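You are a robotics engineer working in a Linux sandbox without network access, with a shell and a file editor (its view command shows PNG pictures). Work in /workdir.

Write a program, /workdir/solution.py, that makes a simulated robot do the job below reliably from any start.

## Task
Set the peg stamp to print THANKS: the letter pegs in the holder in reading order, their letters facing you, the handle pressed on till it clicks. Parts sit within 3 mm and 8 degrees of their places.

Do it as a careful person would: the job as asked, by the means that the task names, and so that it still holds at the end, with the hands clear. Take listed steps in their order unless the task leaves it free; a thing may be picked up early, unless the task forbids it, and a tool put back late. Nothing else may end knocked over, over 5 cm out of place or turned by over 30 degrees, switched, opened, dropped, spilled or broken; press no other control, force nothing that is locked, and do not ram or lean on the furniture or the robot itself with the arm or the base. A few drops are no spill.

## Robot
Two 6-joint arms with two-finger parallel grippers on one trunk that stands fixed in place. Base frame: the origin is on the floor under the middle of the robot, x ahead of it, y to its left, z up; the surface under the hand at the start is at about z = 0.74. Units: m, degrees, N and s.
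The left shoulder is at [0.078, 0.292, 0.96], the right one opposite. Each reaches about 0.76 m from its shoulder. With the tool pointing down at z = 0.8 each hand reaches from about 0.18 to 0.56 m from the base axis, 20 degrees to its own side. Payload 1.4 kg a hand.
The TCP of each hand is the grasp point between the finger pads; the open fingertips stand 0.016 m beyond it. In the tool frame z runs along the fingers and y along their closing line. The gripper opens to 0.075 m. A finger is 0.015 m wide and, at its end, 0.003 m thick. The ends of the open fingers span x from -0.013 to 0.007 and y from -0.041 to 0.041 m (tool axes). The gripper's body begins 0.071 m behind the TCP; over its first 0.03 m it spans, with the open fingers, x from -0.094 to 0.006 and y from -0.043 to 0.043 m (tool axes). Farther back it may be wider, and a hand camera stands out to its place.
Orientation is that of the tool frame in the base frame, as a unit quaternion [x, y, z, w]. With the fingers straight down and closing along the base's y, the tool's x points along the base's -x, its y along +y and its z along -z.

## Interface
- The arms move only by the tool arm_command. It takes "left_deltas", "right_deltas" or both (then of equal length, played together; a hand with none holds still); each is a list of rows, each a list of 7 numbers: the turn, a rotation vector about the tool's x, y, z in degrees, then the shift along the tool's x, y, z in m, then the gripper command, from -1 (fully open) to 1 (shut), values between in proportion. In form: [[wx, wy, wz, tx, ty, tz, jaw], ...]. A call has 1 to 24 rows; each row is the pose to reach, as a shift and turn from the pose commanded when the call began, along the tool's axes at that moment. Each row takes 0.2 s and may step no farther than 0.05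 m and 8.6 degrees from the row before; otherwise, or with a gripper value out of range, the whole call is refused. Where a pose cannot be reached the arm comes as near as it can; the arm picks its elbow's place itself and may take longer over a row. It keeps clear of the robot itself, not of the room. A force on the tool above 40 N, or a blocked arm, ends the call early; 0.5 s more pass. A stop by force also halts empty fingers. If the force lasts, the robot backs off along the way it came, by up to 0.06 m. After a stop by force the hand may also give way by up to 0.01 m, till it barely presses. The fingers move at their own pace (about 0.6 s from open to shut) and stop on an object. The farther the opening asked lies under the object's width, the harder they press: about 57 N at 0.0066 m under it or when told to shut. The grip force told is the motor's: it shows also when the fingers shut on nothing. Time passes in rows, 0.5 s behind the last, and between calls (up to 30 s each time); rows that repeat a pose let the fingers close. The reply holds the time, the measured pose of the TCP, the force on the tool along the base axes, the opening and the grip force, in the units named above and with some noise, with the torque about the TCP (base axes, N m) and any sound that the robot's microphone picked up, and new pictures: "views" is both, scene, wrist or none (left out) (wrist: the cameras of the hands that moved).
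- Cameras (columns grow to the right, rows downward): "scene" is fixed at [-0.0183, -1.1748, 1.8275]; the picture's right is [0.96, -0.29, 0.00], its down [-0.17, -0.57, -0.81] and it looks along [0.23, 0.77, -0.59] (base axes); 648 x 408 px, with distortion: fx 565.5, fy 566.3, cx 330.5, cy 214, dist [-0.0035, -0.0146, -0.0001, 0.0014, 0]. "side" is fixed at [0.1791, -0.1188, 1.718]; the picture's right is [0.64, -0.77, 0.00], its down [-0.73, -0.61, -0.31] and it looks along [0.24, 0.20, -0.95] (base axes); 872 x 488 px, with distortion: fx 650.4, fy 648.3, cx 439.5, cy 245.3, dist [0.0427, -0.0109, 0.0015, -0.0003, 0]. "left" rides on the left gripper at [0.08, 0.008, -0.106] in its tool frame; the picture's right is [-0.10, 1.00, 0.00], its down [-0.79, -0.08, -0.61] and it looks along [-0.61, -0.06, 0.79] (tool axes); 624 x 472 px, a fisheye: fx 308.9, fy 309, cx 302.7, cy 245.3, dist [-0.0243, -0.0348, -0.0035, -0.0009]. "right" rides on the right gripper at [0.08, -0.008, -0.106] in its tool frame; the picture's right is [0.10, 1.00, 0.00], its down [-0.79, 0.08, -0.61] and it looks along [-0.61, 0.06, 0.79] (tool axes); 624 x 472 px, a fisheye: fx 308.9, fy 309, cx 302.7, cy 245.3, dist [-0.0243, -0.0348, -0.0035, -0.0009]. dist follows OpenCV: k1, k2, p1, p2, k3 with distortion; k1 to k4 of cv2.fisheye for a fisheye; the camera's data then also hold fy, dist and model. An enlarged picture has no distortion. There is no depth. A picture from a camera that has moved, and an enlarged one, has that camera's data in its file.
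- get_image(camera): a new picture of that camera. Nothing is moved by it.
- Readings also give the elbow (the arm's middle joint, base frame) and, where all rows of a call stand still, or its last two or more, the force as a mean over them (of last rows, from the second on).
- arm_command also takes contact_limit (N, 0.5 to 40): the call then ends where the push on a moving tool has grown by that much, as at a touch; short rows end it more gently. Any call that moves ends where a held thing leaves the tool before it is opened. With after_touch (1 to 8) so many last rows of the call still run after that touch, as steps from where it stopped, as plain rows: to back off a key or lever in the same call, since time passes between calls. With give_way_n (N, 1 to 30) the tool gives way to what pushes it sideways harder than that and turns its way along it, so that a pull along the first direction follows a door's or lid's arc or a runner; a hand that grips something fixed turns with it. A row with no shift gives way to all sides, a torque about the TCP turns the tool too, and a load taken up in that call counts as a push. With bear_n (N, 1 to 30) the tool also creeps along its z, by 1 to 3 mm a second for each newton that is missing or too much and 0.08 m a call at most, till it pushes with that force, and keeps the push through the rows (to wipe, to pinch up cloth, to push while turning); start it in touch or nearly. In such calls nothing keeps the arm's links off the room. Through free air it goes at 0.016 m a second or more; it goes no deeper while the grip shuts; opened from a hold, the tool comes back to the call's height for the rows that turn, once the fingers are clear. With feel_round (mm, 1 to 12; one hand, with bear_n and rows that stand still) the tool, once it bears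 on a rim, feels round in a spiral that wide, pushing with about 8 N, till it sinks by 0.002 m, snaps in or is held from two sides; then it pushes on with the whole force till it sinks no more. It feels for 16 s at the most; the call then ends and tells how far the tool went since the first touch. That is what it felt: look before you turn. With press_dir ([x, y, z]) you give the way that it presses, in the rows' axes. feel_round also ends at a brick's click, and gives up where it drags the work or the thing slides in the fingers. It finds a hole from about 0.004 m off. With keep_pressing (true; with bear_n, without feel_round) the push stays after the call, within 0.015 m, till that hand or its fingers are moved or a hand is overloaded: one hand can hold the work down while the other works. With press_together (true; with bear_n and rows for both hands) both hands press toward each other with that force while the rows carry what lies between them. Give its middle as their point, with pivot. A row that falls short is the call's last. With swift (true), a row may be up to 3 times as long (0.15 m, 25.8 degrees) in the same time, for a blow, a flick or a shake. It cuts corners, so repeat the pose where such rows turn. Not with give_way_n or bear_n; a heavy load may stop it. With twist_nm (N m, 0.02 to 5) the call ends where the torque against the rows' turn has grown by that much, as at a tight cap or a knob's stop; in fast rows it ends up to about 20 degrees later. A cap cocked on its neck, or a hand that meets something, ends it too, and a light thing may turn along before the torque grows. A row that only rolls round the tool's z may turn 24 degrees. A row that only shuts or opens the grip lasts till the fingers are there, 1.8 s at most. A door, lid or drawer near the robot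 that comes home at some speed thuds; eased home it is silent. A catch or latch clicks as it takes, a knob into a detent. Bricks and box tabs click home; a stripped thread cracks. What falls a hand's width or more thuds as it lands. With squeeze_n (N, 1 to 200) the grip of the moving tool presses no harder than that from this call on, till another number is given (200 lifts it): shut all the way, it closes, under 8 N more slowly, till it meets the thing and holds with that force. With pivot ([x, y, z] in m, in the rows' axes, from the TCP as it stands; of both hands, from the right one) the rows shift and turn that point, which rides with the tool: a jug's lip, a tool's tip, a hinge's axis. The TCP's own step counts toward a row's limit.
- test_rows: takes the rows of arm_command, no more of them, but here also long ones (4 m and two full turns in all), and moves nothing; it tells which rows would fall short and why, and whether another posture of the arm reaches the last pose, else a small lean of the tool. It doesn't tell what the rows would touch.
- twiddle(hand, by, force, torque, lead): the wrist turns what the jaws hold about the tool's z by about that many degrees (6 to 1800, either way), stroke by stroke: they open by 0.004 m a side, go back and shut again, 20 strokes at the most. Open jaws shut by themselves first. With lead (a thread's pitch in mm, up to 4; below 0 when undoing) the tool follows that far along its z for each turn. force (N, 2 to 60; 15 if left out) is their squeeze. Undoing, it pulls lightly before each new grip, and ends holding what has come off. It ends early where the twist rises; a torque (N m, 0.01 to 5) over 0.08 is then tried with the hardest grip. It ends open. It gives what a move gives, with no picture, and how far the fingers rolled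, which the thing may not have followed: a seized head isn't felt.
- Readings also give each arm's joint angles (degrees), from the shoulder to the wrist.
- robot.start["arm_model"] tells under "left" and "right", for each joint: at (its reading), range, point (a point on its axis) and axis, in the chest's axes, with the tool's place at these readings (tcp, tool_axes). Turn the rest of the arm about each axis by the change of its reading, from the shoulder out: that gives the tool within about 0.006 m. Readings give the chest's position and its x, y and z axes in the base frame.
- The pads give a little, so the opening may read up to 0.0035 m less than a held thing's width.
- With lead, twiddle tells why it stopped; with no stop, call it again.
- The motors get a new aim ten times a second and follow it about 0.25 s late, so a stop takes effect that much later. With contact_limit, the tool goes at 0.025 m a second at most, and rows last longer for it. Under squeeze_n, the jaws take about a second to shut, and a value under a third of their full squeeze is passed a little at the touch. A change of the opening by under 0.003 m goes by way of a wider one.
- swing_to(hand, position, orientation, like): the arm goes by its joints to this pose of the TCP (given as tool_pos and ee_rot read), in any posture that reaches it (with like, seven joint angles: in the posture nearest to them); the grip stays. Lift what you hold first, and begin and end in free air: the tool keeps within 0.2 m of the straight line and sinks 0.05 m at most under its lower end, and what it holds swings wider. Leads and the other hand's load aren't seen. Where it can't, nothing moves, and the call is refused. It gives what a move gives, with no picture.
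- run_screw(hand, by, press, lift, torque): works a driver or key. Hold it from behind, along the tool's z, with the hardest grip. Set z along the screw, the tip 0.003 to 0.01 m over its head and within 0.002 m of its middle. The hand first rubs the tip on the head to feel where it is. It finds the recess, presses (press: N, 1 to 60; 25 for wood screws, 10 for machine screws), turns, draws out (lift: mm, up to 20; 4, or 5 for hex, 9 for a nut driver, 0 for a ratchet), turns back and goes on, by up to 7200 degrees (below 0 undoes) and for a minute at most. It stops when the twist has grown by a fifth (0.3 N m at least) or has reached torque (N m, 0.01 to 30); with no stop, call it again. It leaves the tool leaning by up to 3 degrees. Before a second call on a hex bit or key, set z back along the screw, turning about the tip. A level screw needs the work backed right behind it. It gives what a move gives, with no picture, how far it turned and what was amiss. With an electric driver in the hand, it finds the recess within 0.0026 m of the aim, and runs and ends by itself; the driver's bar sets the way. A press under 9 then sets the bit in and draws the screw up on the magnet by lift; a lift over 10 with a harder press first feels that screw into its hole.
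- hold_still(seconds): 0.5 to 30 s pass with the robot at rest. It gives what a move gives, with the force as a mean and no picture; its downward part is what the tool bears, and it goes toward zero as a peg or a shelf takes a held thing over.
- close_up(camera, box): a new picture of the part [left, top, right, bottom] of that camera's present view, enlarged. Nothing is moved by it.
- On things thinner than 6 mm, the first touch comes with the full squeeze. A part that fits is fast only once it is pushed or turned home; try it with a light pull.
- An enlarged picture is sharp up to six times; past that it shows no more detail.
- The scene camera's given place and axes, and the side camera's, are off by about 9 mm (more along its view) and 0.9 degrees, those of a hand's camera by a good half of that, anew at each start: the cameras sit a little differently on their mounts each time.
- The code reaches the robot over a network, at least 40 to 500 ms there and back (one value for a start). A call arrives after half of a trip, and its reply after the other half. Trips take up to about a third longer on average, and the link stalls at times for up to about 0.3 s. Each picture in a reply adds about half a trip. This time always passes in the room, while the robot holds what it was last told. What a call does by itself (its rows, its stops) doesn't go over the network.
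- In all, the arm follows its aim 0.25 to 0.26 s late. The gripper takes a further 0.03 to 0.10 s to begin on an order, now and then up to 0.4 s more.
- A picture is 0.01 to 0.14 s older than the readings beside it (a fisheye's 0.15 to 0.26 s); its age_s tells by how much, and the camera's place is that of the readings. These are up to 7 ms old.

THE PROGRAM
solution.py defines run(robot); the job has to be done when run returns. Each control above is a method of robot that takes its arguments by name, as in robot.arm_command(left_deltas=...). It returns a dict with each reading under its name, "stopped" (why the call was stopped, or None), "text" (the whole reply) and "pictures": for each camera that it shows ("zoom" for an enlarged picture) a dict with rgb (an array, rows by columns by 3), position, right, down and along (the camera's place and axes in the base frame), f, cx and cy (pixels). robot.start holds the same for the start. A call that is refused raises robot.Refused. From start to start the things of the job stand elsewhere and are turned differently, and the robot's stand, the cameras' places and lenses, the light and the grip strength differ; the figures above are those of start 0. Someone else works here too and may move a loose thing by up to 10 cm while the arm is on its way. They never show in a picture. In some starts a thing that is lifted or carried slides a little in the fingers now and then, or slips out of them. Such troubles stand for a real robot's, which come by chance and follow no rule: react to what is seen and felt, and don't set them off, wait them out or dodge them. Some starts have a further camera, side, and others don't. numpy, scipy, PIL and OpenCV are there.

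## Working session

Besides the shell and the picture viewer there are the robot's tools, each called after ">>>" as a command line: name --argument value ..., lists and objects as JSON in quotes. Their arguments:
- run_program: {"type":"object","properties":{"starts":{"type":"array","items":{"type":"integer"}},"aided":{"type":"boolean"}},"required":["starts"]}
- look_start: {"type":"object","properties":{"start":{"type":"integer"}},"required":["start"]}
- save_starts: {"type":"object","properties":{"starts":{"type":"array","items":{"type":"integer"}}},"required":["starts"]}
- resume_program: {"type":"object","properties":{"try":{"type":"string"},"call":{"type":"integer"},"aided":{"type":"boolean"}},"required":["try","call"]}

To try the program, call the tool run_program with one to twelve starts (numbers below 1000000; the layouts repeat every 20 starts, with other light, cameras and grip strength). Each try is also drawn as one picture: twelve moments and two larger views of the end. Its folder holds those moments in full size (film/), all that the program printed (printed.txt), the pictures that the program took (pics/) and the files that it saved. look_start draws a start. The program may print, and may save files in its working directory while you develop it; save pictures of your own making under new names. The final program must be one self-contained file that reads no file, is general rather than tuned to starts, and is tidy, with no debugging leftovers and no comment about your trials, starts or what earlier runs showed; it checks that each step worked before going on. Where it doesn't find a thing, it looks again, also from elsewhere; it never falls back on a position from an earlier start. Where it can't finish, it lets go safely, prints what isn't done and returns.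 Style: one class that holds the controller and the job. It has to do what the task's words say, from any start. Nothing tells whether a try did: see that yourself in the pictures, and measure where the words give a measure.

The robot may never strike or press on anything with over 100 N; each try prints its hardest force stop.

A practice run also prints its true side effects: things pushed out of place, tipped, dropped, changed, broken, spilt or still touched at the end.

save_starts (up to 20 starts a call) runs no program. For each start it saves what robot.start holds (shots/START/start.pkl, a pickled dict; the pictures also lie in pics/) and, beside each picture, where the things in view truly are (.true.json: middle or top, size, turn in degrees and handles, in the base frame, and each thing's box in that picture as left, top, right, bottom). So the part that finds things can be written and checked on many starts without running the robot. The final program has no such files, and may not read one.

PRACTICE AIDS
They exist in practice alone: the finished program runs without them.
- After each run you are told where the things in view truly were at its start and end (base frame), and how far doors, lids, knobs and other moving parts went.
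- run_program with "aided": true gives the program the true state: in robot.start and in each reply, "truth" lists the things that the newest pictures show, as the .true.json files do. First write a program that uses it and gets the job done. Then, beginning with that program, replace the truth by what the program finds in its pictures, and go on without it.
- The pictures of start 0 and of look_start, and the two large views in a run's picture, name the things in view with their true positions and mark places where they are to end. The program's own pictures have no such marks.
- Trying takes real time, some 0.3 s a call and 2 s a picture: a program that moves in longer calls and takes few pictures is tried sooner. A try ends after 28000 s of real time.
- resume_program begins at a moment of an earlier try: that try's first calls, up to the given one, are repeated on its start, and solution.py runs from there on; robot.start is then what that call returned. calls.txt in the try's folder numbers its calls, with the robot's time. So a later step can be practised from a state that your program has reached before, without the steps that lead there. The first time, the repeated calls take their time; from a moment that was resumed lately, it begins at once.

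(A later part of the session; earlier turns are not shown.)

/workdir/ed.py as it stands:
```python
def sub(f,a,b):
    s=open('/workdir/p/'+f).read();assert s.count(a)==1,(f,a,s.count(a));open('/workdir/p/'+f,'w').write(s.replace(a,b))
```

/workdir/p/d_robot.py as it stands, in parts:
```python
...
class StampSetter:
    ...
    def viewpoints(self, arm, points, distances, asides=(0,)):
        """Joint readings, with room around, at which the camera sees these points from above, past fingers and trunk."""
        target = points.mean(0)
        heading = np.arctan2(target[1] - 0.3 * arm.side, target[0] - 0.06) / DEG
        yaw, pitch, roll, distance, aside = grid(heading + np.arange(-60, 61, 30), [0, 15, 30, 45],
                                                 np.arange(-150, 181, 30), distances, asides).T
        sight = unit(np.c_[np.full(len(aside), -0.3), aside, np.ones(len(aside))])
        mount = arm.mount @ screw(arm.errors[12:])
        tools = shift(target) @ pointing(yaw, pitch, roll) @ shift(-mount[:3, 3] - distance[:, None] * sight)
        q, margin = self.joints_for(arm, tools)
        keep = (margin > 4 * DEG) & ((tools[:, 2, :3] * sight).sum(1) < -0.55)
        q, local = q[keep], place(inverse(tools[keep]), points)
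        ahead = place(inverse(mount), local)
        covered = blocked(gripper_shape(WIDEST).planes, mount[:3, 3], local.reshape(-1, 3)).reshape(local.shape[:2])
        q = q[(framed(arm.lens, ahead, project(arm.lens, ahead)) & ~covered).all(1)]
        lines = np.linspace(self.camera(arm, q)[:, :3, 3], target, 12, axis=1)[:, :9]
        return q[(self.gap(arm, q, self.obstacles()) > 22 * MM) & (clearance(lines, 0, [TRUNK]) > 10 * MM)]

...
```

```bash
cd /workdir && python - <<'E'
from ed import sub
sub('d_robot.py','"""Joint readings, with room around, at which the camera sees these points from above, past fingers and trunk."""','"""Joint readings, with room around, at which the camera sees the points from above, past fingers and trunk."""')
E
awk 'length>120{print FILENAME": "FNR}' p/*.py; cat p/a_geometry.py p/b_shapes.py
```

```text
"""Sets the peg stamp to THANKS and presses its handle on.

Both wrist cameras first look at the holder from several sides, which gives the arms' joint and camera errors
and shows where everything lies. Each part is then measured by fitting its outline to enlarged pictures, moved
in as few grasps as reach and room allow, steered into its place by sight, and checked there.
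"""
import contextlib
import functools
import itertools
from types import SimpleNamespace

import cv2
import numpy as np
from scipy import ndimage
from scipy.optimize import least_squares
from scipy.spatial import ConvexHull
from scipy.spatial.transform import Rotation
from scipy.special import expit

MM = 1e-3
DEG = np.pi / 180
TABLE = 0.74
UP = np.array([0.0, 0.0, 1.0])
WORD = "THANKS"


# ---------------------------------------------------------------- poses (4 x 4 matrices, also stacked)

def norm(v):
    return np.linalg.norm(v, axis=-1)


def unit(v):
    return v / (norm(v)[..., None] + 1e-12)


def shift(x, y=None, z=None):
    v = np.asarray(x, float) if y is None else np.stack(np.broadcast_arrays(x, y, z), -1)
    pose = np.tile(np.eye(4), v.shape[:-1] + (1, 1))
    pose[..., :3, 3] = v
    return pose


def turn(axis, angle):
    angle = np.asarray(angle, float)
    i, j = (axis + 1) % 3, (axis + 2) % 3
    pose = np.tile(np.eye(4), angle.shape + (1, 1))
    pose[..., i, i] = pose[..., j, j] = np.cos(angle)
    pose[..., j, i], pose[..., i, j] = np.sin(angle), -np.sin(angle)
    return pose


def screw(x):
    """The pose with rotation vector x[:3] and shift x[3:]."""
    x = np.asarray(x, float)
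    pose = shift(x[..., 3:])
    pose[..., :3, :3] = Rotation.from_rotvec(x[..., :3].reshape(-1, 3)).as_matrix().reshape(x.shape[:-1] + (3, 3))
    return pose


def unscrew(pose):
    turns = Rotation.from_matrix(pose[..., :3, :3].reshape(-1, 3, 3)).as_rotvec()
    return np.concatenate([turns.reshape(pose.shape[:-2] + (3,)), pose[..., :3, 3]], -1)


def inverse(pose):
    back = np.zeros_like(pose)
    back[..., :3, :3] = np.swapaxes(pose[..., :3, :3], -1, -2)
    back[..., :3, 3:] = -back[..., :3, :3] @ pose[..., :3, 3:]
    back[..., 3, 3] = 1
    return back


def place(pose, points):
    """Points (n x 3) given in the frame of a pose, in the frame around it."""
    return points @ np.swapaxes(pose[..., :3, :3], -1, -2) + pose[..., None, :3, 3]


def apart(a, b):
    """Distance and angle between two poses."""
    step = unscrew(inverse(a) @ b)
    return norm(step[..., 3:]), norm(step[..., :3])


def between(a, b, count=40):
    """The straight way from one pose to another."""
    return a @ screw(np.linspace(0, 1, count)[:, None] * unscrew(inverse(a) @ b))


def grid(*axes):
    return np.array(list(itertools.product(*axes)), float)


def spread(degrees, millimetres):
    """Covariance of a screw from the standard deviations of its turn and shift."""
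    return np.diag(np.r_[np.ones(3) * degrees * DEG, np.ones(3) * millimetres * MM] ** 2)


def spread_along(pose, direction, millimetres):
    """Covariance of a pose's screw for a shift along a direction of the frame around it."""
    step = np.r_[0, 0, 0, millimetres * MM * unit(direction) @ pose[:3, :3]]
    return np.outer(step, step)


# ---------------------------------------------------------------- the arms

SIDES = {"left": 1.0, "right": -1.0}
JOINT_LOW = np.array([-148, -88, 24, -88, 2, -118]) * DEG
JOINT_HIGH = np.array([173, 118, 175, 88, 178, 118]) * DEG
JOINT_LAG = np.array([0.14, 0.4, 0.25, 0.18, 0.24, 0.22]) * DEG
JOINT_PLAY = np.array([0.1, 0.04, 0.04, 0.04, 0.04, 0.04]) * DEG
LINK_MASSES = [(1, 1.4, [0, 0, 0.13]), (2, 1.0, [0.12, 0, 0.05]), (3, 0.45, [0, 0, -0.05]),
               (4, 0.35, [0, 0, 0]), (5, 0.6, [0, 0, -0.08])]
DOWN = np.diag([-1.0, 1.0, -1.0, 1.0])
WRIST_TO_TOOL = shift(-0.044, 0, -0.1663) @ DOWN
WIDEST = 75 * MM
STIFFNESS = 0.45 / MM

# An arm's errors: six joint offsets, six sags per N m, and the screw of its camera's mount.
ERROR_MEAN = np.r_[np.zeros(6), np.array([0, 0.07, -0.13, 0.55, 0.45, 0]) * DEG, np.zeros(6)]
ERROR_SPREAD = np.r_[np.array([1.5, 1.5, 1.5, 3, 3, 3, 0.01, 0.1, 0.1, 0.3, 0.3, 0.01, 0.5, 0.5, 0.5]) * DEG,
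                     np.array([5, 5, 10]) * MM]


def links(side, q):
    """The frames of the six links, and that of the tool."""
    base = shift(0.06, 0.3 * side, 0.96) @ turn(2, -side * q[..., 0])
    upper = base @ shift(0.02, 0, 0) @ turn(1, q[..., 1])
    fore = upper @ shift(0, 0, 0.264) @ turn(1, q[..., 2] - np.pi / 2)
    knuckle = fore @ shift(0.245, 0, 0.06) @ turn(1, q[..., 3] - np.pi / 2)
    wrist = knuckle @ shift(0, 0, -0.074) @ turn(0, side * (q[..., 4] - np.pi / 2))
    hand = wrist @ turn(2, side * q[..., 5])
    return base, upper, fore, knuckle, wrist, hand, hand @ WRIST_TO_TOOL


def solve(side, tool):
    """Joint angles for a pose of the tool; out of reach, the elbow comes out stretched and beyond its limit."""
    hand = tool @ inverse(WRIST_TO_TOOL)
    wrist = hand[..., :3, 3] - [0.06, 0.3 * side, 0.96]
    yaw = np.arctan2(wrist[..., 1], wrist[..., 0])
    axes = turn(2, -yaw) @ hand
    pitch = np.arctan2(axes[..., 0, 2], axes[..., 2, 2])
    lean = -np.arcsin(np.clip(axes[..., 1, 2], -1, 1))
    roll = np.arctan2(axes[..., 1, 0], axes[..., 1, 1])
    out = np.hypot(wrist[..., 0], wrist[..., 1]) - 0.02 + 0.074 * np.sin(pitch)
    high = wrist[..., 2] + 0.074 * np.cos(pitch)
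    upper, fore = 0.264, np.hypot(0.245, 0.06)
    cosine = (out ** 2 + high ** 2 - upper ** 2 - fore ** 2) / (2 * upper * fore)
    bend = np.arccos(np.clip(cosine, -1, 1))
    shoulder = np.arctan2(out, high) - np.arctan2(fore * np.sin(bend), upper + fore * np.cos(bend))
    elbow = bend + np.arctan2(0.06, 0.245)
    q = [-side * yaw, shoulder, elbow, pitch - shoulder - elbow + np.pi, side * lean + np.pi / 2, side * roll]
    return np.stack(q, -1)


def joint_errors(side, q, errors):
    """What the joints truly stand beyond their readings: offsets and the sag under the links' weight."""
    frames = links(side, q)
    torques = []
    for joint, (axis, sign) in enumerate(zip((2, 1, 1, 1, 0, 2), (-side, 1, 1, 1, side, side))):
        moment = sum(mass * (frames[link][..., :3, :] @ np.r_[middle, 1] - frames[joint][..., :3, 3])
                     for link, mass, middle in LINK_MASSES if link >= joint)
        torques.append(sign * (np.cross(moment, -9.81 * UP) * frames[joint][..., :3, axis]).sum(-1))
    return errors[:6] + errors[6:12] * np.stack(torques, -1)


def pointing(yaw, pitch, roll):
    """The tool pointing down, leaned ahead by pitch towards yaw and rolled about itself (degrees)."""
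    return turn(2, yaw * DEG) @ turn(1, -pitch * DEG) @ turn(2, roll * DEG) @ DOWN


# ---------------------------------------------------------------- shapes (given in mm, kept in m)

def barrel(profile):
    """Corners of a turned body from (height, radius) pairs."""
    return np.array([[radius * np.cos(a), radius * np.sin(a), z]
                     for z, radius in profile for a in np.arange(16) * np.pi / 8])


def stack_planes(pieces):
    """The planes of convex pieces as one array, short lists filled up with their last plane."""
    most = max(map(len, pieces))
    return np.array([np.r_[planes, np.repeat(planes[-1:], most - len(planes), 0)] for planes in pieces])


def edge_samples(a, b, normal, other, rounding, step):
    """Rows of point, tangent, the normals of both faces, edge radius and weight."""
    count = max(1, round(norm(b - a) / step))
    return [np.r_[(a + (b - a) * (k + 0.5) / count) * MM, unit(b - a), normal, other, rounding * MM,
                  norm(b - a) / count / step] for k in range(count)]


def make_shape(colour, pieces, step, marks=(), spots=(), covers="", blur=0.12):
    """A body of convex pieces (corners, edge radius), with printed lines (a, b, normal) and coloured spots.

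    covers names the colours of things that may hide some of it before they are known; blur is how far
    shadows may shift its edges.
    """
    planes, edges = [], []
    for corners, rounding in pieces:
        hull = ConvexHull(corners)
        faces = hull.equations
        planes.append(faces[np.unique(faces.round(5), axis=0, return_index=True)[1]] * [1, 1, 1, MM])
        for face, k in itertools.product(range(len(faces)), range(3)):
            beside = hull.neighbors[face, k]
            if beside > face and faces[face, :3] @ faces[beside, :3] < 0.99999:
                a, b = corners[np.delete(hull.simplices[face], k)]
                edges += edge_samples(a, b, faces[face, :3], faces[beside, :3], rounding, step)
    planes, edges = stack_planes(planes), np.array(edges)
    for near, far in ((6, 9), (9, 6)):
        probes = edges[:, :3] + 0.1 * MM * (edges[:, near:near + 3] - 0.3 * edges[:, far:far + 3])
        edges = edges[~((planes[..., :3] @ probes.T + planes[..., 3:]).max(1) < 0).any(0)]
    for a, b, normal in marks:
        edges = np.r_[edges, edge_samples(np.array(a), np.array(b), normal, normal, 0, step)]
    corners = np.concatenate([corners for corners, _ in pieces]) * MM
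    boxes = np.array([[c.min(0), c.max(0)] for c, _ in pieces]) * MM
    return SimpleNamespace(colour=colour, planes=planes, edges=edges, corners=corners, boxes=boxes, covers=covers,
                           spots=[(name, points * MM) for name, points in spots], blur=blur * MM)


def holder_shape():
    """The holder in its cradle: origin on the table, the row of sockets along y, the label facing -x."""
    pieces = [(grid([-13.35, 13.35], [-79, 79], [7.6, 28]), 1.2),
              (grid([-18.95, 18.95], [-84.55, 84.55], [0.15, 3.75]), 0.5)]
    for end in (-1, 1):
        pieces.append((grid([-18.95, 18.95], [end * 79.8, end * 84.55], [0.15, 16.2]), 0.5))
        pieces.append((grid([-11.95, 11.95], [end * 83, end * 106.5], [0.15, 3.8]), 0.5))
        pieces += [(grid([side * 14.1, side * 18.95], [end * 45, end * 84.55], [0.15, 16.2]), 0.5) for side in (-1, 1)]
    label = [(-13.5, -25.1, 17.5), (-13.5, 25.1, 17.5), (-13.5, 25.1, 26.1), (-13.5, -25.1, 26.1)]
    return make_shape("holder", pieces, 2.5, [(label[k - 1], label[k], (-1, 0, 0)) for k in range(4)],
                      covers="wood knob")


def board_shape(length, width, height):
    """A rack or the handle's rest: origin on the table, long along y."""
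    return make_shape("brown", [(grid([-width / 2, width / 2], [-length / 2, length / 2], [0, height]), 0.8)], 5,
                      spots=[("brown", grid([-width / 3, width / 3], np.linspace(-0.45, 0.45, 6) * length, [height]))])


def grasps_at(point, pad, width, play, spins, leans, cost=0.0, frame=np.eye(4)):
    """Grasps that put a spot of the pads on a point, spun about the frame's z and leaned about the closing line."""
    spot, to_tcp = shift(np.array(point) * MM) @ frame, shift(np.array(pad) * -MM)
    return [SimpleNamespace(pose=spot @ pointing(spin, lean, 0) @ to_tcp, width=width * MM, opening=(width + play) * MM,
                            cost=cost + min(abs(lean) / 60, 1) ** 2, spare=False) for spin in spins for lean in leans]


def spare_grasps(shape, grasps):
    """Those grasps whose open fingers clear the shape, marked as only good for getting it out of a tight place."""
    spares, body = [], keep_out(np.eye(4), *shape.boxes)
    for grasp in grasps:
        balls = hand_balls(grasp.opening)
        if clearance(place(grasp.pose, balls[:, :3]), balls[:, 3], [body]) > 2 * MM:
            spares.append(SimpleNamespace(**{**vars(grasp), "spare": True}))
    return spares


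def peg_shape(letter):
    """A peg: origin in the middle of its coloured body, the dark foot below, the side letter facing -x."""
    shape = make_shape(letter, [(grid([-8, 8], [-8, 8], [-18, 18]), 0.7)], 1.5,
                       spots=[(letter, grid([-5, 5], [-5, 5], [-15, -7.5, 0, 7.5, 15]))], blur=0.18)
    shape.skin = np.r_[grid([-8, 0, 8], [-8, 0, 8], [-18, -6, 6, 18]), grid([-5.5, 5.5], [-5.5, 5.5], [-24])] * MM
    shape.boxes[0, 0, 2] = -24 * MM
    shape.rests = [UP, UP, UP, *np.eye(3), *-np.eye(3)]
    shape.sign = SimpleNamespace(colour=letter, size=18 * MM, heights=(12 * MM, 30 * MM), at=np.zeros(3),
                                 halo=barrel([(-14, 15), (0, 15), (14, 15)])[::2] * MM)
    shape.seats = shift(0, (50 - 20 * WORD.index(letter)) * MM, 30 * MM)[None]
    shape.hover, shape.mouth, shape.entered, shape.release = np.array([52, 21, 11.5, 10]) * MM
    shape.grasps = []
    for spins, cost in (((-90, 90), 0), ((0, 180), 0.5)):
        shape.grasps += grasps_at([0, 0, 14], [0, 0, 10], 16, 12, spins, range(-30, 31, 10), cost)
        shape.grasps += grasps_at([0, 0, 9], [1, 0, 13], 16, 12, spins, (-54, -48, -42, -36, 40, 48, 56, 64, 90), cost)
    spares, spins = [], range(0, 360, 90)
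    for z, (play, cost) in itertools.product((-10, 0, 11), ((12, 1), (6, 2))):
        spares += grasps_at([0, 0, z], [0, 0, 13], 16, play, spins, range(-180, 180, 15), cost)
    for spin in spins:
        spares += grasps_at([0, 0, 12], [0, 0, 13], 16, 16, (spin - 20, spin + 20), range(-60, 61, 6), 3)
        lengthwise = turn(2, spin * DEG) @ turn(0, np.pi / 2)
        spares += grasps_at([0, 0, -3], [0, 0, 14], 42, 10, [0], range(-180, 180, 15), 3, lengthwise)
    shape.spares = spare_grasps(shape, spares)
    return shape


def handle_shape():
    """The handle: origin between the soles of its legs, the bar along y, the knob up, the pins down."""
    pieces = [(grid([-10.8, 10.8], [-79, 79], [21, 30.5]), 1.1),
              (barrel([(30, 9.5), (50.3, 8.7)]), 0),
              (barrel([(50.3, 8.7), (61.3, 15), (70.8, 14.5), (73.2, 12), (74.5, 8)]), 0)]
    pieces += [(grid([-11, 11], [end * 62.2, end * 78.2], [0, 22]), 0.8) for end in (-1, 1)]
    wood = np.r_[grid([-8, 8], np.linspace(-75, 75, 7), [27]), grid([-8, 8], [-70, 70], [3, 13])]
    knob = np.r_[grid([-8, 8], [-8, 8], [66]), grid([0], [0], [42, 52, 72])]
    shape = make_shape("wood knob", pieces, 2.5, spots=[("wood", wood), ("knob", knob)], blur=0.35)
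    shape.skin = np.r_[grid([-11, 11], np.linspace(-79, 79, 15), [22, 31.1]),
                       grid([-11, 11], [-78, -62, 62, 78], [0, 11]),
                       grid([0], [-70, 70], [-11]), barrel([(62.7, 14.8), (73, 13)])[::2]] * MM
    pins = np.array([[[-2.5, y - 2.5, -11], [2.5, y + 2.5, 0]] for y in (-70, 70)]) * MM
    shape.boxes = np.r_[shape.boxes, pins]
    shape.rests = [unit(np.array([side, 0, 0.06])) for side in (-1, 1)]
    shape.sign = SimpleNamespace(colour="knob", size=28 * MM, heights=(18 * MM, 45 * MM, 85 * MM), at=64 * MM * UP,
                                 halo=barrel([(64, 24)]) * MM)
    shape.seats = shift(0, 0, 28 * MM) @ turn(2, np.array([0, np.pi]))
    shape.hover, shape.mouth, shape.entered, shape.release = np.array([45, 15, 6, 0]) * MM
    shape.grasps = grasps_at([0, 0, 66.5], [-1, 0, 7], 29.4, 16, (-20, 0, 20, 160, 180, 200), range(-135, 136, 15))
    shape.grasps += grasps_at([0, 0, 66.5], [-1, 0, 7], 29.4, 16, (-120, -90, -60, 60, 90, 120), range(-30, 31, 15))
    leans = range(-180, 180, 15)
    spares = grasps_at([0, 0, 66], [0, 0, 11], 29.4, 12, range(0, 360, 15), range(-135, 136, 15), 2)
    for end in (-1, 1):
        spares += grasps_at([0, end * 70.2, 9], [0, 0, 11], 16, 12, (0, 180), leans, 1.5)
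        for y in (end * 28, end * 42):
            spares += grasps_at([0, y, 25.7], [0, 0, 11], 10, 14, (-90, 90), leans, 1, turn(1, np.pi / 2))
            spares += grasps_at([0, y, 25.7], [0, 0, 11], 21.6, 12, (-90, 90), leans, 1)
    shape.spares = spare_grasps(shape, spares)
    return shape


# Cuts through a finger, in the tool's frame: z, front x, back x, inner y, outer y at the front and the back.
FINGER = np.array([[16, 6.7, -3, 0, 2.55, 1], [13.5, 7, -7.35, 0, 3, 2.2], [-12, 7, -25.9, 0, 7.55, 6],
                   [-35, 7, -51.7, 2.6, 17.2, 14], [-58, 7, -92, 2.6, 28, 22]])


def gripper_shape(opening):
    """The fingers and the plate behind them, as the hand's camera sees them."""
    cuts = [np.array([[front, inner, z], [front, outer, z], [back, inner, z], [back, thin, z]])
            for z, front, back, inner, outer, thin in FINGER]
    pieces = [((np.r_[a, b] + [0, opening / 2 / MM, 0]) * [1, side, 1], 0)
              for a, b in zip(cuts, cuts[1:]) for side in (-1, 1)]
    shape = make_shape("black", pieces + [(grid([-96, 8], [-68, 68], [-95, -55]), 0)], 2)
    shape.edges = shape.edges[shape.edges[:, 2] > -34.5 * MM]
    return shape


@functools.cache
def hand_balls(opening):
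    """Balls (x, y, z, radius) that fill the fingers, the gripper's body and its camera."""
    balls = []
    for z in (14.5, 10, 5, -1, -8, -16, -25, -35, -46):
        _, front, back, inner, outer, _ = [np.interp(-z, -FINGER[:, 0], column) for column in FINGER.T]
        radius = (outer - inner) / 2
        for x in np.linspace(back + radius, front - radius, 2 + int((front - back) / (5 + 2 * radius))):
            balls += [[x, side * (opening / 2 / MM + inner + radius), z, radius] for side in (-1, 1)]
    half = max(46, 30 + opening / 2 / MM) - 12
    balls += [[x, y, z, 16] for x, y, z in grid(np.linspace(-84, -4, 5), np.linspace(-half, half, 5), [-68])]
    balls += [[x, y, -86, 14] for x, y in grid([-84, -44, -4], [-half, 0, half])]
    balls += [[-44, 0, -120, 34], [10, 0, -125, 12], [35, 0, -125, 12], [60, 0, -125, 14]]
    balls += [[87, side * 9, -116, 20] for side in (-1, 1)]
    return np.array(balls) * MM


def keep_out(pose, *boxes):
    """A thing that is only kept clear of, from the lowest and highest corners of its boxes."""
    return SimpleNamespace(pose=pose, shape=SimpleNamespace(boxes=np.array(boxes, float)))


def clearance(points, radii, things, far=0.03):
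    """The least gap, up to far, between balls (points: ... x n x 3) and the boxes of the things."""
    flat = points.reshape(-1, 3)
    radii = np.broadcast_to(radii, points.shape[:-1]).ravel()
    gaps = np.full(len(flat), float(far))
    for thing in things:
        boxes = thing.shape.boxes
        bounds = place(thing.pose, grid(*np.c_[boxes[:, 0].min(0), boxes[:, 1].max(0)]))
        near = np.arange(len(flat))
        for axis in (2, 1, 0):
            reach = np.ptp(bounds[:, axis]) / 2 + far + radii[near]
            near = near[np.abs(flat[near, axis] - bounds[:, axis].mean()) < reach]
        local = place(inverse(thing.pose), flat[near])
        for low, high in boxes:
            beyond = np.maximum(low - local, local - high)
            gap = norm(np.maximum(beyond, 0)) + np.minimum(beyond.max(-1), 0) - radii[near]
            gaps[near] = np.minimum(gaps[near], gap)
    return gaps.reshape(points.shape[:-1]).min(-1)


# Balls on the wrist and the forearm: link, x, y, z, radius.
ARM_BALLS = [(4, 0, 0, 0, 0.04), (4, 0.05, 0, 0, 0.036), (4, -0.05, 0, 0, 0.036), (3, 0, 0, 0, 0.045),
             (2, 0.18, 0, 0.06, 0.04), (2, 0.11, 0, 0.06, 0.04)]
UPPER_ARM = keep_out(np.eye(4), [[-0.036, -0.036, -0.09], [0.036, 0.036, 0.24]])
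TRUNK = keep_out(np.eye(4), [[-0.3, -0.6, 0.3], [0.168, 0.6, 0.868]])
TABLETOP = keep_out(shift(0, 0, TABLE), [[0, -1, -0.1], [1.2, 1, 0]])
ABOVE_TABLE = keep_out(shift(0, 0, TABLE), [[0, -1, 0], [1.2, 1, 0.11]])
HOLDER = holder_shape()
BOARDS = [board_shape(160, 56, 20), board_shape(176, 44, 18)]
PARTS = {**{letter: peg_shape(letter) for letter in WORD}, "handle": handle_shape()}


def resting(shape, pose):
    """The pose laid flat on the table if it is nearly so, else None."""
    up = max((pose[:3, :3] @ rest for rest in shape.rests), key=lambda v: v[2])
    flat = pose.copy()
    flat[:3, :3] = Rotation.from_rotvec(np.cross(up, UP)).as_matrix() @ pose[:3, :3]
    sink = place(flat, shape.skin)[:, 2].min() - TABLE
    return shift(0, 0, -sink) @ flat if up[2] > np.cos(5 * DEG) and -9 * MM < sink < 4.5 * MM else None
```

```bash
cd /workdir && cat p/d_robot.py
```

```text
# ---------------------------------------------------------------- the controller and the job

class StampSetter:
    """Drives both arms, keeps track of what lies where, and sets the stamp."""

    def __init__(self, robot):
        self.robot = robot
        self.troubles = (RuntimeError, ValueError, IndexError, robot.Refused)
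        self.arms = [self.make_arm(name) for name in SIDES]
        self.random = np.random.default_rng(0)
        self.holder = SimpleNamespace(shape=HOLDER, pose=None)
        self.boards = []
        self.parts = {name: SimpleNamespace(name=name, shape=shape, pose=None, seated=False, lost=True, failures=0)
                      for name, shape in PARTS.items()}
        self.poster = keep_out(shift(0.5, 0, TABLE), [[0, -1, 0], [1, 1, 0.3]])
        self.plain = None
        self.tried = []
        self.clicked = self.proofread = False

    def make_arm(self, name):
        side, picture = SIDES[name], self.robot.get_image(camera=name)["pictures"][name]
        tool = self.tool_reading(self.robot.start, name)
        q = solve(side, tool)
        return SimpleNamespace(
            name=name, side=side, q=q, aim=q, lead=np.zeros(6), play=np.zeros(6), errors=ERROR_MEAN, trim=np.eye(4),
            jaw=WIDEST, opening=self.robot.start[name + "_gripper_width"], force=np.zeros(3), held=None, grasp=None,
            mount=inverse(tool) @ self.camera_reading(picture), lens=self.lens_of(picture), white=None,
            sightings=[], finger_sightings=[])

    # ------------------------------------------------------------ readings

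    @staticmethod
    def tool_reading(reply, name):
        pose = shift(reply[name + "_tool_pos"])
        pose[:3, :3] = Rotation.from_quat(reply[name + "_ee_rot"]).as_matrix()
        return pose

    @staticmethod
    def camera_reading(picture):
        pose = shift(picture["position"])
        pose[:3, :3] = Rotation.from_matrix(np.c_[picture["right"], picture["down"], picture["along"]]).as_matrix()
        return pose

    @staticmethod
    def lens_of(picture):
        return SimpleNamespace(f=picture["f"], fy=picture.get("fy", picture["f"]), cx=picture["cx"], cy=picture["cy"],
                               dist=picture.get("dist"), size=np.array(picture["rgb"].shape[1::-1]))

    def listen(self, reply):
        self.clicked |= any(sound in str(reply.get("heard")) for sound in ("snap", "click"))

    @staticmethod
    def note(arm, tool):
        """Takes a reading of the tool; each joint's play trails its last move."""
        q = solve(arm.side, tool)
        arm.play, arm.q = np.clip(arm.play + q - arm.q, -JOINT_PLAY, JOINT_PLAY), q

    @staticmethod
    def frames(arm, q, errors=None):
        """The true frames of the links and the tool at these joint readings."""
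        true = q + joint_errors(arm.side, q, arm.errors if errors is None else errors)
        return [arm.trim @ frame for frame in links(arm.side, true)]

    def tool(self, arm):
        return self.frames(arm, arm.q - arm.play)[-1]

    def camera(self, arm, q, errors=None):
        errors = arm.errors if errors is None else errors
        return self.frames(arm, q, errors)[-1] @ arm.mount @ screw(errors[12:])

    @staticmethod
    def joints_for(arm, tool):
        """The joint readings at which the tool truly has this pose, and their least margin to a limit."""
        true = solve(arm.side, inverse(arm.trim) @ tool)
        q = true - joint_errors(arm.side, true, arm.errors)
        return q, np.minimum(q - JOINT_LOW, JOINT_HIGH - q).min(-1)

    # ------------------------------------------------------------ room to move

    def other(self, arm):
        return self.arms[arm is self.arms[0]]

    def things(self, but=None):
        """All that has been found and is not in a hand."""
        held = [arm.held for arm in self.arms]
        return [thing for thing in [self.holder, *self.boards, *self.parts.values()]
                if thing.pose is not None and not any(thing is other for other in [but, *held])]

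    def balls(self, arm, q, opening):
        """Middles and radii of the balls that fill the hand and the forearm at these joint readings."""
        frames, hand = self.frames(arm, q), hand_balls(opening)
        middles = [place(frames[link], np.array([ball[:3]])) for link, *ball in ARM_BALLS]
        radii = np.r_[hand[:, 3], [ball[4] for ball in ARM_BALLS]]
        return np.concatenate([place(frames[-1], hand[:, :3]), *middles], -2), radii

    def obstacles(self, but=None):
        """What to keep clear of; while a part is lost, that is all the space just above the table."""
        return [*self.things(but), TRUNK, TABLETOP, self.poster] + [ABOVE_TABLE] * self.anything_lost()

    def anything_lost(self):
        return any(part.lost for part in self.parts.values())

    def bulk(self, arm):
        """An arm as obstacles for the other."""
        middles, radii = self.balls(arm, arm.q, WIDEST)
        cubes = [[middle - radius, middle + radius] for middle, radius in zip(middles, radii + 0.025) if radius > 0.05]
        return [keep_out(np.eye(4), *cubes), keep_out(self.tool(arm), [[-0.11, -0.085, -0.11], [0.03, 0.085, 0.03]])]

    def leeway(self, arm, q, opening, obstacles, far=0.03):
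        """The clearance of the hand and the forearm from the obstacles, and of the hand from its own upper arm."""
        middles, radii = self.balls(arm, q, opening)
        hand = place(inverse(self.frames(arm, q)[1]), middles[..., :-len(ARM_BALLS), :])
        own = clearance(hand, radii[:-len(ARM_BALLS)], [UPPER_ARM], far)
        return np.minimum(own, clearance(middles, radii, obstacles, far))

    def gap(self, arm, q, obstacles):
        """The clearance of the arm, and of what it holds, at these joint readings."""
        gap = self.leeway(arm, q, arm.opening, obstacles)
        if arm.held:
            load = place(self.frames(arm, q)[-1] @ arm.held.in_hand, arm.held.shape.skin)
            gap = np.minimum(gap, clearance(load, 0, obstacles))
        return gap

    # ------------------------------------------------------------ moving

    def send(self, arm, aims):
        """Commands the joint readings row by row; tells whether all rows ran."""
        for first in range(0, len(aims), 20):
            batch = aims[first:first + 20]
            steps = unscrew(inverse(links(arm.side, arm.aim)[-1]) @ links(arm.side, batch)[-1])
            rows = np.c_[steps[:, :3] / DEG, steps[:, 3:], np.full(len(steps), 1 - 2 * arm.jaw / WIDEST)]
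            reply = self.robot.arm_command(**{arm.name + "_deltas": rows.tolist()})
            self.note(arm, self.tool_reading(reply, arm.name))
            self.listen(reply)
            arm.opening, arm.force = reply[arm.name + "_gripper_width"], np.array(reply[arm.name + "_contact_force"])
            hindered = reply["stopped"] or "out of reach" in reply["text"]
            arm.aim = arm.q if hindered else batch[-1]
            if arm.held and arm.opening < 4 * MM:
                self.lose(arm)
            if hindered:
                return False
        return True

    def lose(self, arm):
        part, arm.held.pose, arm.held.lost, arm.held = arm.held, self.load_pose(arm), True, None
        raise RuntimeError(f"{part.name} has left the fingers")

    def follow(self, arm, path, pace=35 * MM, rest=2, touch=False):
        """Moves through joint readings, at a pace per row, leading each joint by what its friction holds back.

        The commanded pose cannot be read; unless the move may touch something, where it ends tells about it.
        """
        tools = links(arm.side, path)[-1]
        way, angle = apart(tools[:-1], tools[1:])
        effort = np.r_[0, np.cumsum(np.maximum(way / pace, angle / min(7 * DEG, 6 * pace)) + 1e-9)]
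        marks = np.linspace(0, effort[-1], int(effort[-1]) + 2)
        path = np.stack([np.interp(marks, effort, column) for column in path.T], 1)
        aims = list(np.linspace(arm.aim, arm.q, 5)[1:]) if self.strayed(arm, arm.aim) else []
        for before, q in zip(path, path[1:]):
            arm.lead = np.clip(arm.lead + 3 * (q - before), -JOINT_LAG, JOINT_LAG)
            aims.append(q + arm.lead)
        arrived = self.send(arm, np.array(aims + aims[-1:] * rest))
        if arrived and not touch:
            tools = links(arm.side, np.array([arm.aim, arm.q]))[-1]
            lag = tools[1, :3, 3] - tools[0, :3, 3]
            if norm(lag) > 15 * MM and arm.force @ unit(lag) < 0.3 * STIFFNESS * norm(lag):
                arm.aim = arm.q + arm.lead
            elif rest:
                arm.aim = arm.aim + np.clip(0.5 * (arm.q + arm.lead - arm.aim), -0.5 * DEG, 0.5 * DEG)
        return arrived

    @staticmethod
    def strayed(arm, q, way=12 * MM, angle=1.5 * DEG):
        """Whether the tool is that far from where these joint readings would put it."""
        return (np.array(apart(*links(arm.side, np.array([arm.q, q]))[-1])) > [way, angle]).any()

    def glide(self, arm, tool, pace=10 * MM, touch=False):
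        """Moves the tool in a straight line; tells whether it went unhindered."""
        path, margin = self.joints_for(arm, between(self.tool(arm), tool))
        if margin[-1] < -4 * DEG:
            raise RuntimeError("a pose is out of reach")
        path += np.linspace(1, 0, len(path))[:, None] * (arm.q - path[0])
        return self.follow(arm, path, pace, touch=touch)

    def settle(self, arm, tool, across, along):
        """Corrects the tool's pose until it is that near the wanted one, sideways and in height."""
        for _ in range(4):
            off = (self.tool(arm) - tool)[:3, 3]
            self.debug("   settle", np.r_[unscrew(self.tool(arm) @ inverse(tool))[:3], off])
            if norm(off[:2]) < across and abs(off[2]) < along and apart(self.tool(arm), tool)[1] < 1.2 * DEG:
                break
            self.glide(arm, tool, 6 * MM)

    def route(self, arm, goal):
        """Joint readings to pass on the way to the goal, clear of everything; None if there is no such way."""
        ends, obstacles = np.array([arm.q, goal]), self.obstacles() + self.bulk(self.other(arm))
        margins = np.clip(self.gap(arm, ends, obstacles) - 2 * MM, [-1, -6 * MM], 15 * MM)
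        tools = self.frames(arm, ends)[-1]
        routes = [ends]
        for rise, back in ((0.03, 0), (0.06, 0), (0.1, 0.02), (0.14, 0.06)):
            tops, margin = self.joints_for(arm, shift(-back, 0, rise) @ tools)
            routes += [np.r_[ends[:1], tops[pick], ends[1:]] for pick in ([0], [1], [0, 1]) if margin[pick].min() > 0]
        hubs = shift(grid([0.28, 0.36], arm.side * np.array([0.1, 0.3]), [0.95, 1.02])) @ pointing(0, 15, 0)
        for hub, way in itertools.product(self.joints_for(arm, hubs)[0], routes[:7]):
            hub[5] = ends[:, 5].mean()
            routes.append(np.insert(way, (len(way) + 1) // 2, hub, 0))
        for way in routes:
            path = np.concatenate([np.linspace(a, b, 3 + int(np.abs(b - a).max() / (2.5 * DEG)))
                                   for a, b in zip(way, way[1:])])
            travelled = np.abs(path[:, None] - ends).max(-1)
            if (self.gap(arm, path, obstacles) > np.minimum((margins + 0.05 * travelled).min(-1), 15 * MM)).all():
                return way
        return None

    def travel(self, arm, goal, rest=3):
        """Brings the joints to these readings, after the other arm has made room."""
        arm.trim = np.eye(4)
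        if np.abs(goal - self.parking(arm)).max() > DEG:
            self.park(self.other(arm))
        way = self.route(arm, goal)
        if way is None:
            raise RuntimeError("no free way")
        for number, (a, b) in enumerate(zip(way, way[1:]), 2):
            pace = 25 * MM if arm.held else 35 * MM
            arrived = self.follow(arm, np.linspace(a, b, 60), pace, rest * (number == len(way)))
            if not arrived or self.strayed(arm, b, 30 * MM, 6 * DEG):
                raise RuntimeError("the arm was stopped on its way")

    @staticmethod
    def parking(arm):
        return solve(arm.side, shift(0.25, 0.44 * arm.side, 0.99) @ pointing(25 * arm.side, 0, 0))

    def park(self, arm):
        if np.abs(arm.q - self.parking(arm)).max() > 3 * DEG:
            self.travel(arm, self.parking(arm), rest=0)

    def set_jaw(self, arm, opening):
        if abs(opening - arm.jaw) > MM:
            arm.jaw = opening
            self.send(arm, np.array([arm.aim] * 2))

    # ------------------------------------------------------------ looking

    def look(self, arm, points=None):
        """A view from the hand's camera, enlarged on these points if there are any."""
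        if points is None:
            reply = self.robot.get_image(camera=arm.name)
        else:
            uv = project(arm.lens, place(inverse(self.camera(arm, arm.q)), points))
            half = np.clip(np.ptp(uv, axis=0) / 2, 40, arm.lens.size / 2)
            middle = np.clip((uv.min(0) + uv.max(0)) / 2, half, arm.lens.size - half)
            box = np.r_[middle - half, middle + half].round().astype(int).tolist()
            reply = self.robot.close_up(camera=arm.name, box=box)
        picture = reply["pictures"][arm.name if points is None else "zoom"]
        self.listen(reply)
        self.note(arm, self.camera_reading(picture) @ inverse(arm.mount))
        view = self.lens_of(picture)
        view.arm, view.q = arm, arm.q - arm.play
        view.image = cv2.GaussianBlur(picture["rgb"].astype(np.float32), (0, 0), 0.65) + 6
        view.screens = [SimpleNamespace(shape=gripper_shape(arm.opening), pose=None)]
        self.locate(view)
        if points is None:
            view.clear = clear_mask(view)
        if arm.white is None:
            rgb, shown = colours_at(view, grid(np.arange(0.3, 0.55, 0.01), np.arange(-0.15, 0.25, 0.01), [TABLE]))
            arm.white = table_white(rgb[shown > 0.9])
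        view.image /= arm.white
        return view

    def locate(self, view):
        """Gives a view the camera's true pose by the newest calibration."""
        view.pose = self.camera(view.arm, view.q)
        view.screens[0].pose = self.frames(view.arm, view.q)[-1]

    @staticmethod
    def around(thing, margin, pose=None):
        """Corners of a box around a thing."""
        corners = thing.shape.corners
        box = grid(*np.c_[corners.min(0) - margin, corners.max(0) + margin])
        return place(thing.pose if pose is None else pose, box)

    def viewpoints(self, arm, points, distances, asides=(0,)):
        """Joint readings, with room around, at which the camera sees the points from above, past fingers and trunk."""
        target = points.mean(0)
        heading = np.arctan2(target[1] - 0.3 * arm.side, target[0] - 0.06) / DEG
        yaw, pitch, roll, distance, aside = grid(heading + np.arange(-60, 61, 30), [0, 15, 30, 45],
                                                 np.arange(-150, 181, 30), distances, asides).T
        sight = unit(np.c_[np.full(len(aside), -0.3), aside, np.ones(len(aside))])
        mount = arm.mount @ screw(arm.errors[12:])
        tools = shift(target) @ pointing(yaw, pitch, roll) @ shift(-mount[:3, 3] - distance[:, None] * sight)
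        q, margin = self.joints_for(arm, tools)
        keep = (margin > 4 * DEG) & ((tools[:, 2, :3] * sight).sum(1) < -0.55)
        q, local = q[keep], place(inverse(tools[keep]), points)
        ahead = place(inverse(mount), local)
        covered = blocked(gripper_shape(WIDEST).planes, mount[:3, 3], local.reshape(-1, 3)).reshape(local.shape[:2])
        q = q[(framed(arm.lens, ahead, project(arm.lens, ahead)) & ~covered).all(1)]
        lines = np.linspace(self.camera(arm, q)[:, :3, 3], target, 12, axis=1)[:, :9]
        return q[(self.gap(arm, q, self.obstacles()) > 22 * MM) & (clearance(lines, 0, [TRUNK]) > 10 * MM)]

    def pin_down(self, shape, pose, views, things, doubt, plain=0.87, **options):
        """The best fit from the expected pose and, unless that is plainly right, from searches around it."""
        best = fit(shape, pose, views, things, doubt, **options)
        for _ in range(3):
            if best.score < plain:
                start = hunt(shape, pose, views, things, doubt, self.random)
                found = fit(shape, start, views, things, doubt, pose, **options)
                best = found if found.score > best.score else best
        return best

    # ------------------------------------------------------------ calibrating

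    def calibrate(self):
        """Fits the arms' errors and the holder's pose to all that the cameras have seen of it and the fingers."""
        def holder_at(x):
            return shift(x[0], x[1], TABLE) @ turn(2, x[2])

        def misses(x):
            rows = [[x[2] / (8 * DEG)]]
            for arm, errors in zip(self.arms, x[3:].reshape(2, -1)):
                rows.append((errors - ERROR_MEAN) / ERROR_SPREAD)
                if arm.sightings:
                    q, seen, weight = map(np.array, zip(*arm.sightings))
                    miss = unscrew(inverse(self.camera(arm, q, errors) @ seen) @ holder_at(x))
                    rows.append((weight @ miss[..., None]).ravel())
                if arm.finger_sightings:
                    seen, weight = map(np.array, zip(*arm.finger_sightings))
                    rows.append((weight @ unscrew(inverse(arm.mount @ screw(errors[12:]) @ seen))[..., None]).ravel())
            return np.concatenate(rows)

        start = np.r_[unscrew(self.holder.pose)[[3, 4, 2]], self.arms[0].errors, self.arms[1].errors]
        scale = np.r_[0.01, 0.01, DEG, ERROR_SPREAD, ERROR_SPREAD]
        x = least_squares(misses, start, loss="soft_l1", x_scale=scale, ftol=1e-4, max_nfev=25).x
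        self.holder.pose = holder_at(x)
        self.arms[0].errors, self.arms[1].errors = x[3:].reshape(2, -1)

    @staticmethod
    def weight_of(covariance):
        return np.linalg.inv(np.linalg.cholesky(covariance))

    def sight_fingers(self, view):
        """Notes where the fingers stand in a fisheye picture."""
        arm = view.arm
        alone = SimpleNamespace(**{**vars(view), "screens": []})
        gripper = view.screens[0]
        found = fit(gripper.shape, gripper.pose, [alone], [], spread(0.7, 10), slack=EXACT,
                    reaches=(10, 7, 4, 2.5, 2, 2))
        if found.score > 0.5:
            weight = self.weight_of(found.doubt + spread(1.5, 0.3))
            arm.finger_sightings.append((inverse(view.pose) @ found.pose, weight))

    def sight_holder(self, view, pose, doubt):
        """Fits the holder in a close view and notes the result for the calibration; None if it does not fit."""
        found = self.pin_down(HOLDER, pose, [view], [], doubt, slack=EXACT)
        if found.score < 0.74:
            return None
        weight = self.weight_of(found.doubt + spread(0.25, 0.6))
        view.arm.sightings.append((view.q, inverse(view.pose) @ found.pose, weight))
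        return found.pose

    def survey_step(self, arm, q, views):
        """Looks from there at the table, the fingers and the holder, and calibrates."""
        self.travel(arm, q)
        view = self.look(arm)
        views.append(view)
        self.sight_fingers(view)
        guesses = [] if self.holder.pose is None else [self.holder.pose]
        if len(arm.sightings) < 4:
            guesses += [shift(0, 0, -18 * MM) @ pose for pose in
                        patches([view], "holder", 18 * MM, 36 * MM, 168 * MM, np.arange(-28, 29, 4) * DEG, 2)]
        for guess in guesses:
            depth = spread_along(guess, guess[:3, 3] - view.pose[:3, 3], 22 / (1 + len(arm.sightings)))
            found = self.pin_down(HOLDER, guess, [view], [], spread(3, 8) + depth)
            if found.score > 0.62 and found.coloured > 0.42:
                close = self.look(arm, self.around(self.holder, 6 * MM, found.pose))
                pose = self.sight_holder(close, found.pose, spread(2, 5))
                if self.holder.pose is None:
                    self.holder.pose = pose
                break
        if self.holder.pose is not None:
            self.calibrate()

    def survey(self):
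        """Finds the holder and calibrates each arm on it, and finds all else in the views taken on the way."""
        views = []
        for arm in self.arms:
            self.set_jaw(arm, WIDEST)
            for x, y, pitch in ((0.33, 0.08, 10), (0.38, 0, 20), (0.3, 0.18, 10), (0.26, 0.03, 0), (0.35, 0.12, 30)):
                if not arm.sightings:
                    overview = shift(x, y * arm.side, 0.93) @ pointing(0, pitch, 0)
                    self.attempt(self.survey_step, arm, self.joints_for(arm, overview)[0], views)
            if not arm.sightings:
                raise RuntimeError("the holder is not to be seen")
            self.poster = self.poster_at(self.holder.pose @ shift(0.14, 0, 0), 20 * DEG)
            visited = [arm.q]
            while len(arm.sightings) < 8 and len(visited) < 13:
                choices = self.viewpoints(arm, self.around(self.holder, 0), [0.25, 0.32], [-0.4, 0, 0.4])
                choices = np.r_[visited, choices]
                novelty = norm((choices[:, None] - visited) * [3, 1, 1, 1.5, 2, 0.7]).min(1)
                visited.append(choices[np.argmax(novelty)])
                self.attempt(self.survey_step, arm, visited[-1], views)
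        for view in views:
            self.locate(view)
        self.find_poster(views)
        self.map_table(views)
        self.take_stock(views)

    @staticmethod
    def poster_at(foot, lean):
        """The leaflet that stands behind the work, from the middle of its lower edge and its lean backwards."""
        return keep_out(foot @ turn(1, lean), [[0, -0.7, -0.05], [0.2, 0.7, 0.32]])
```

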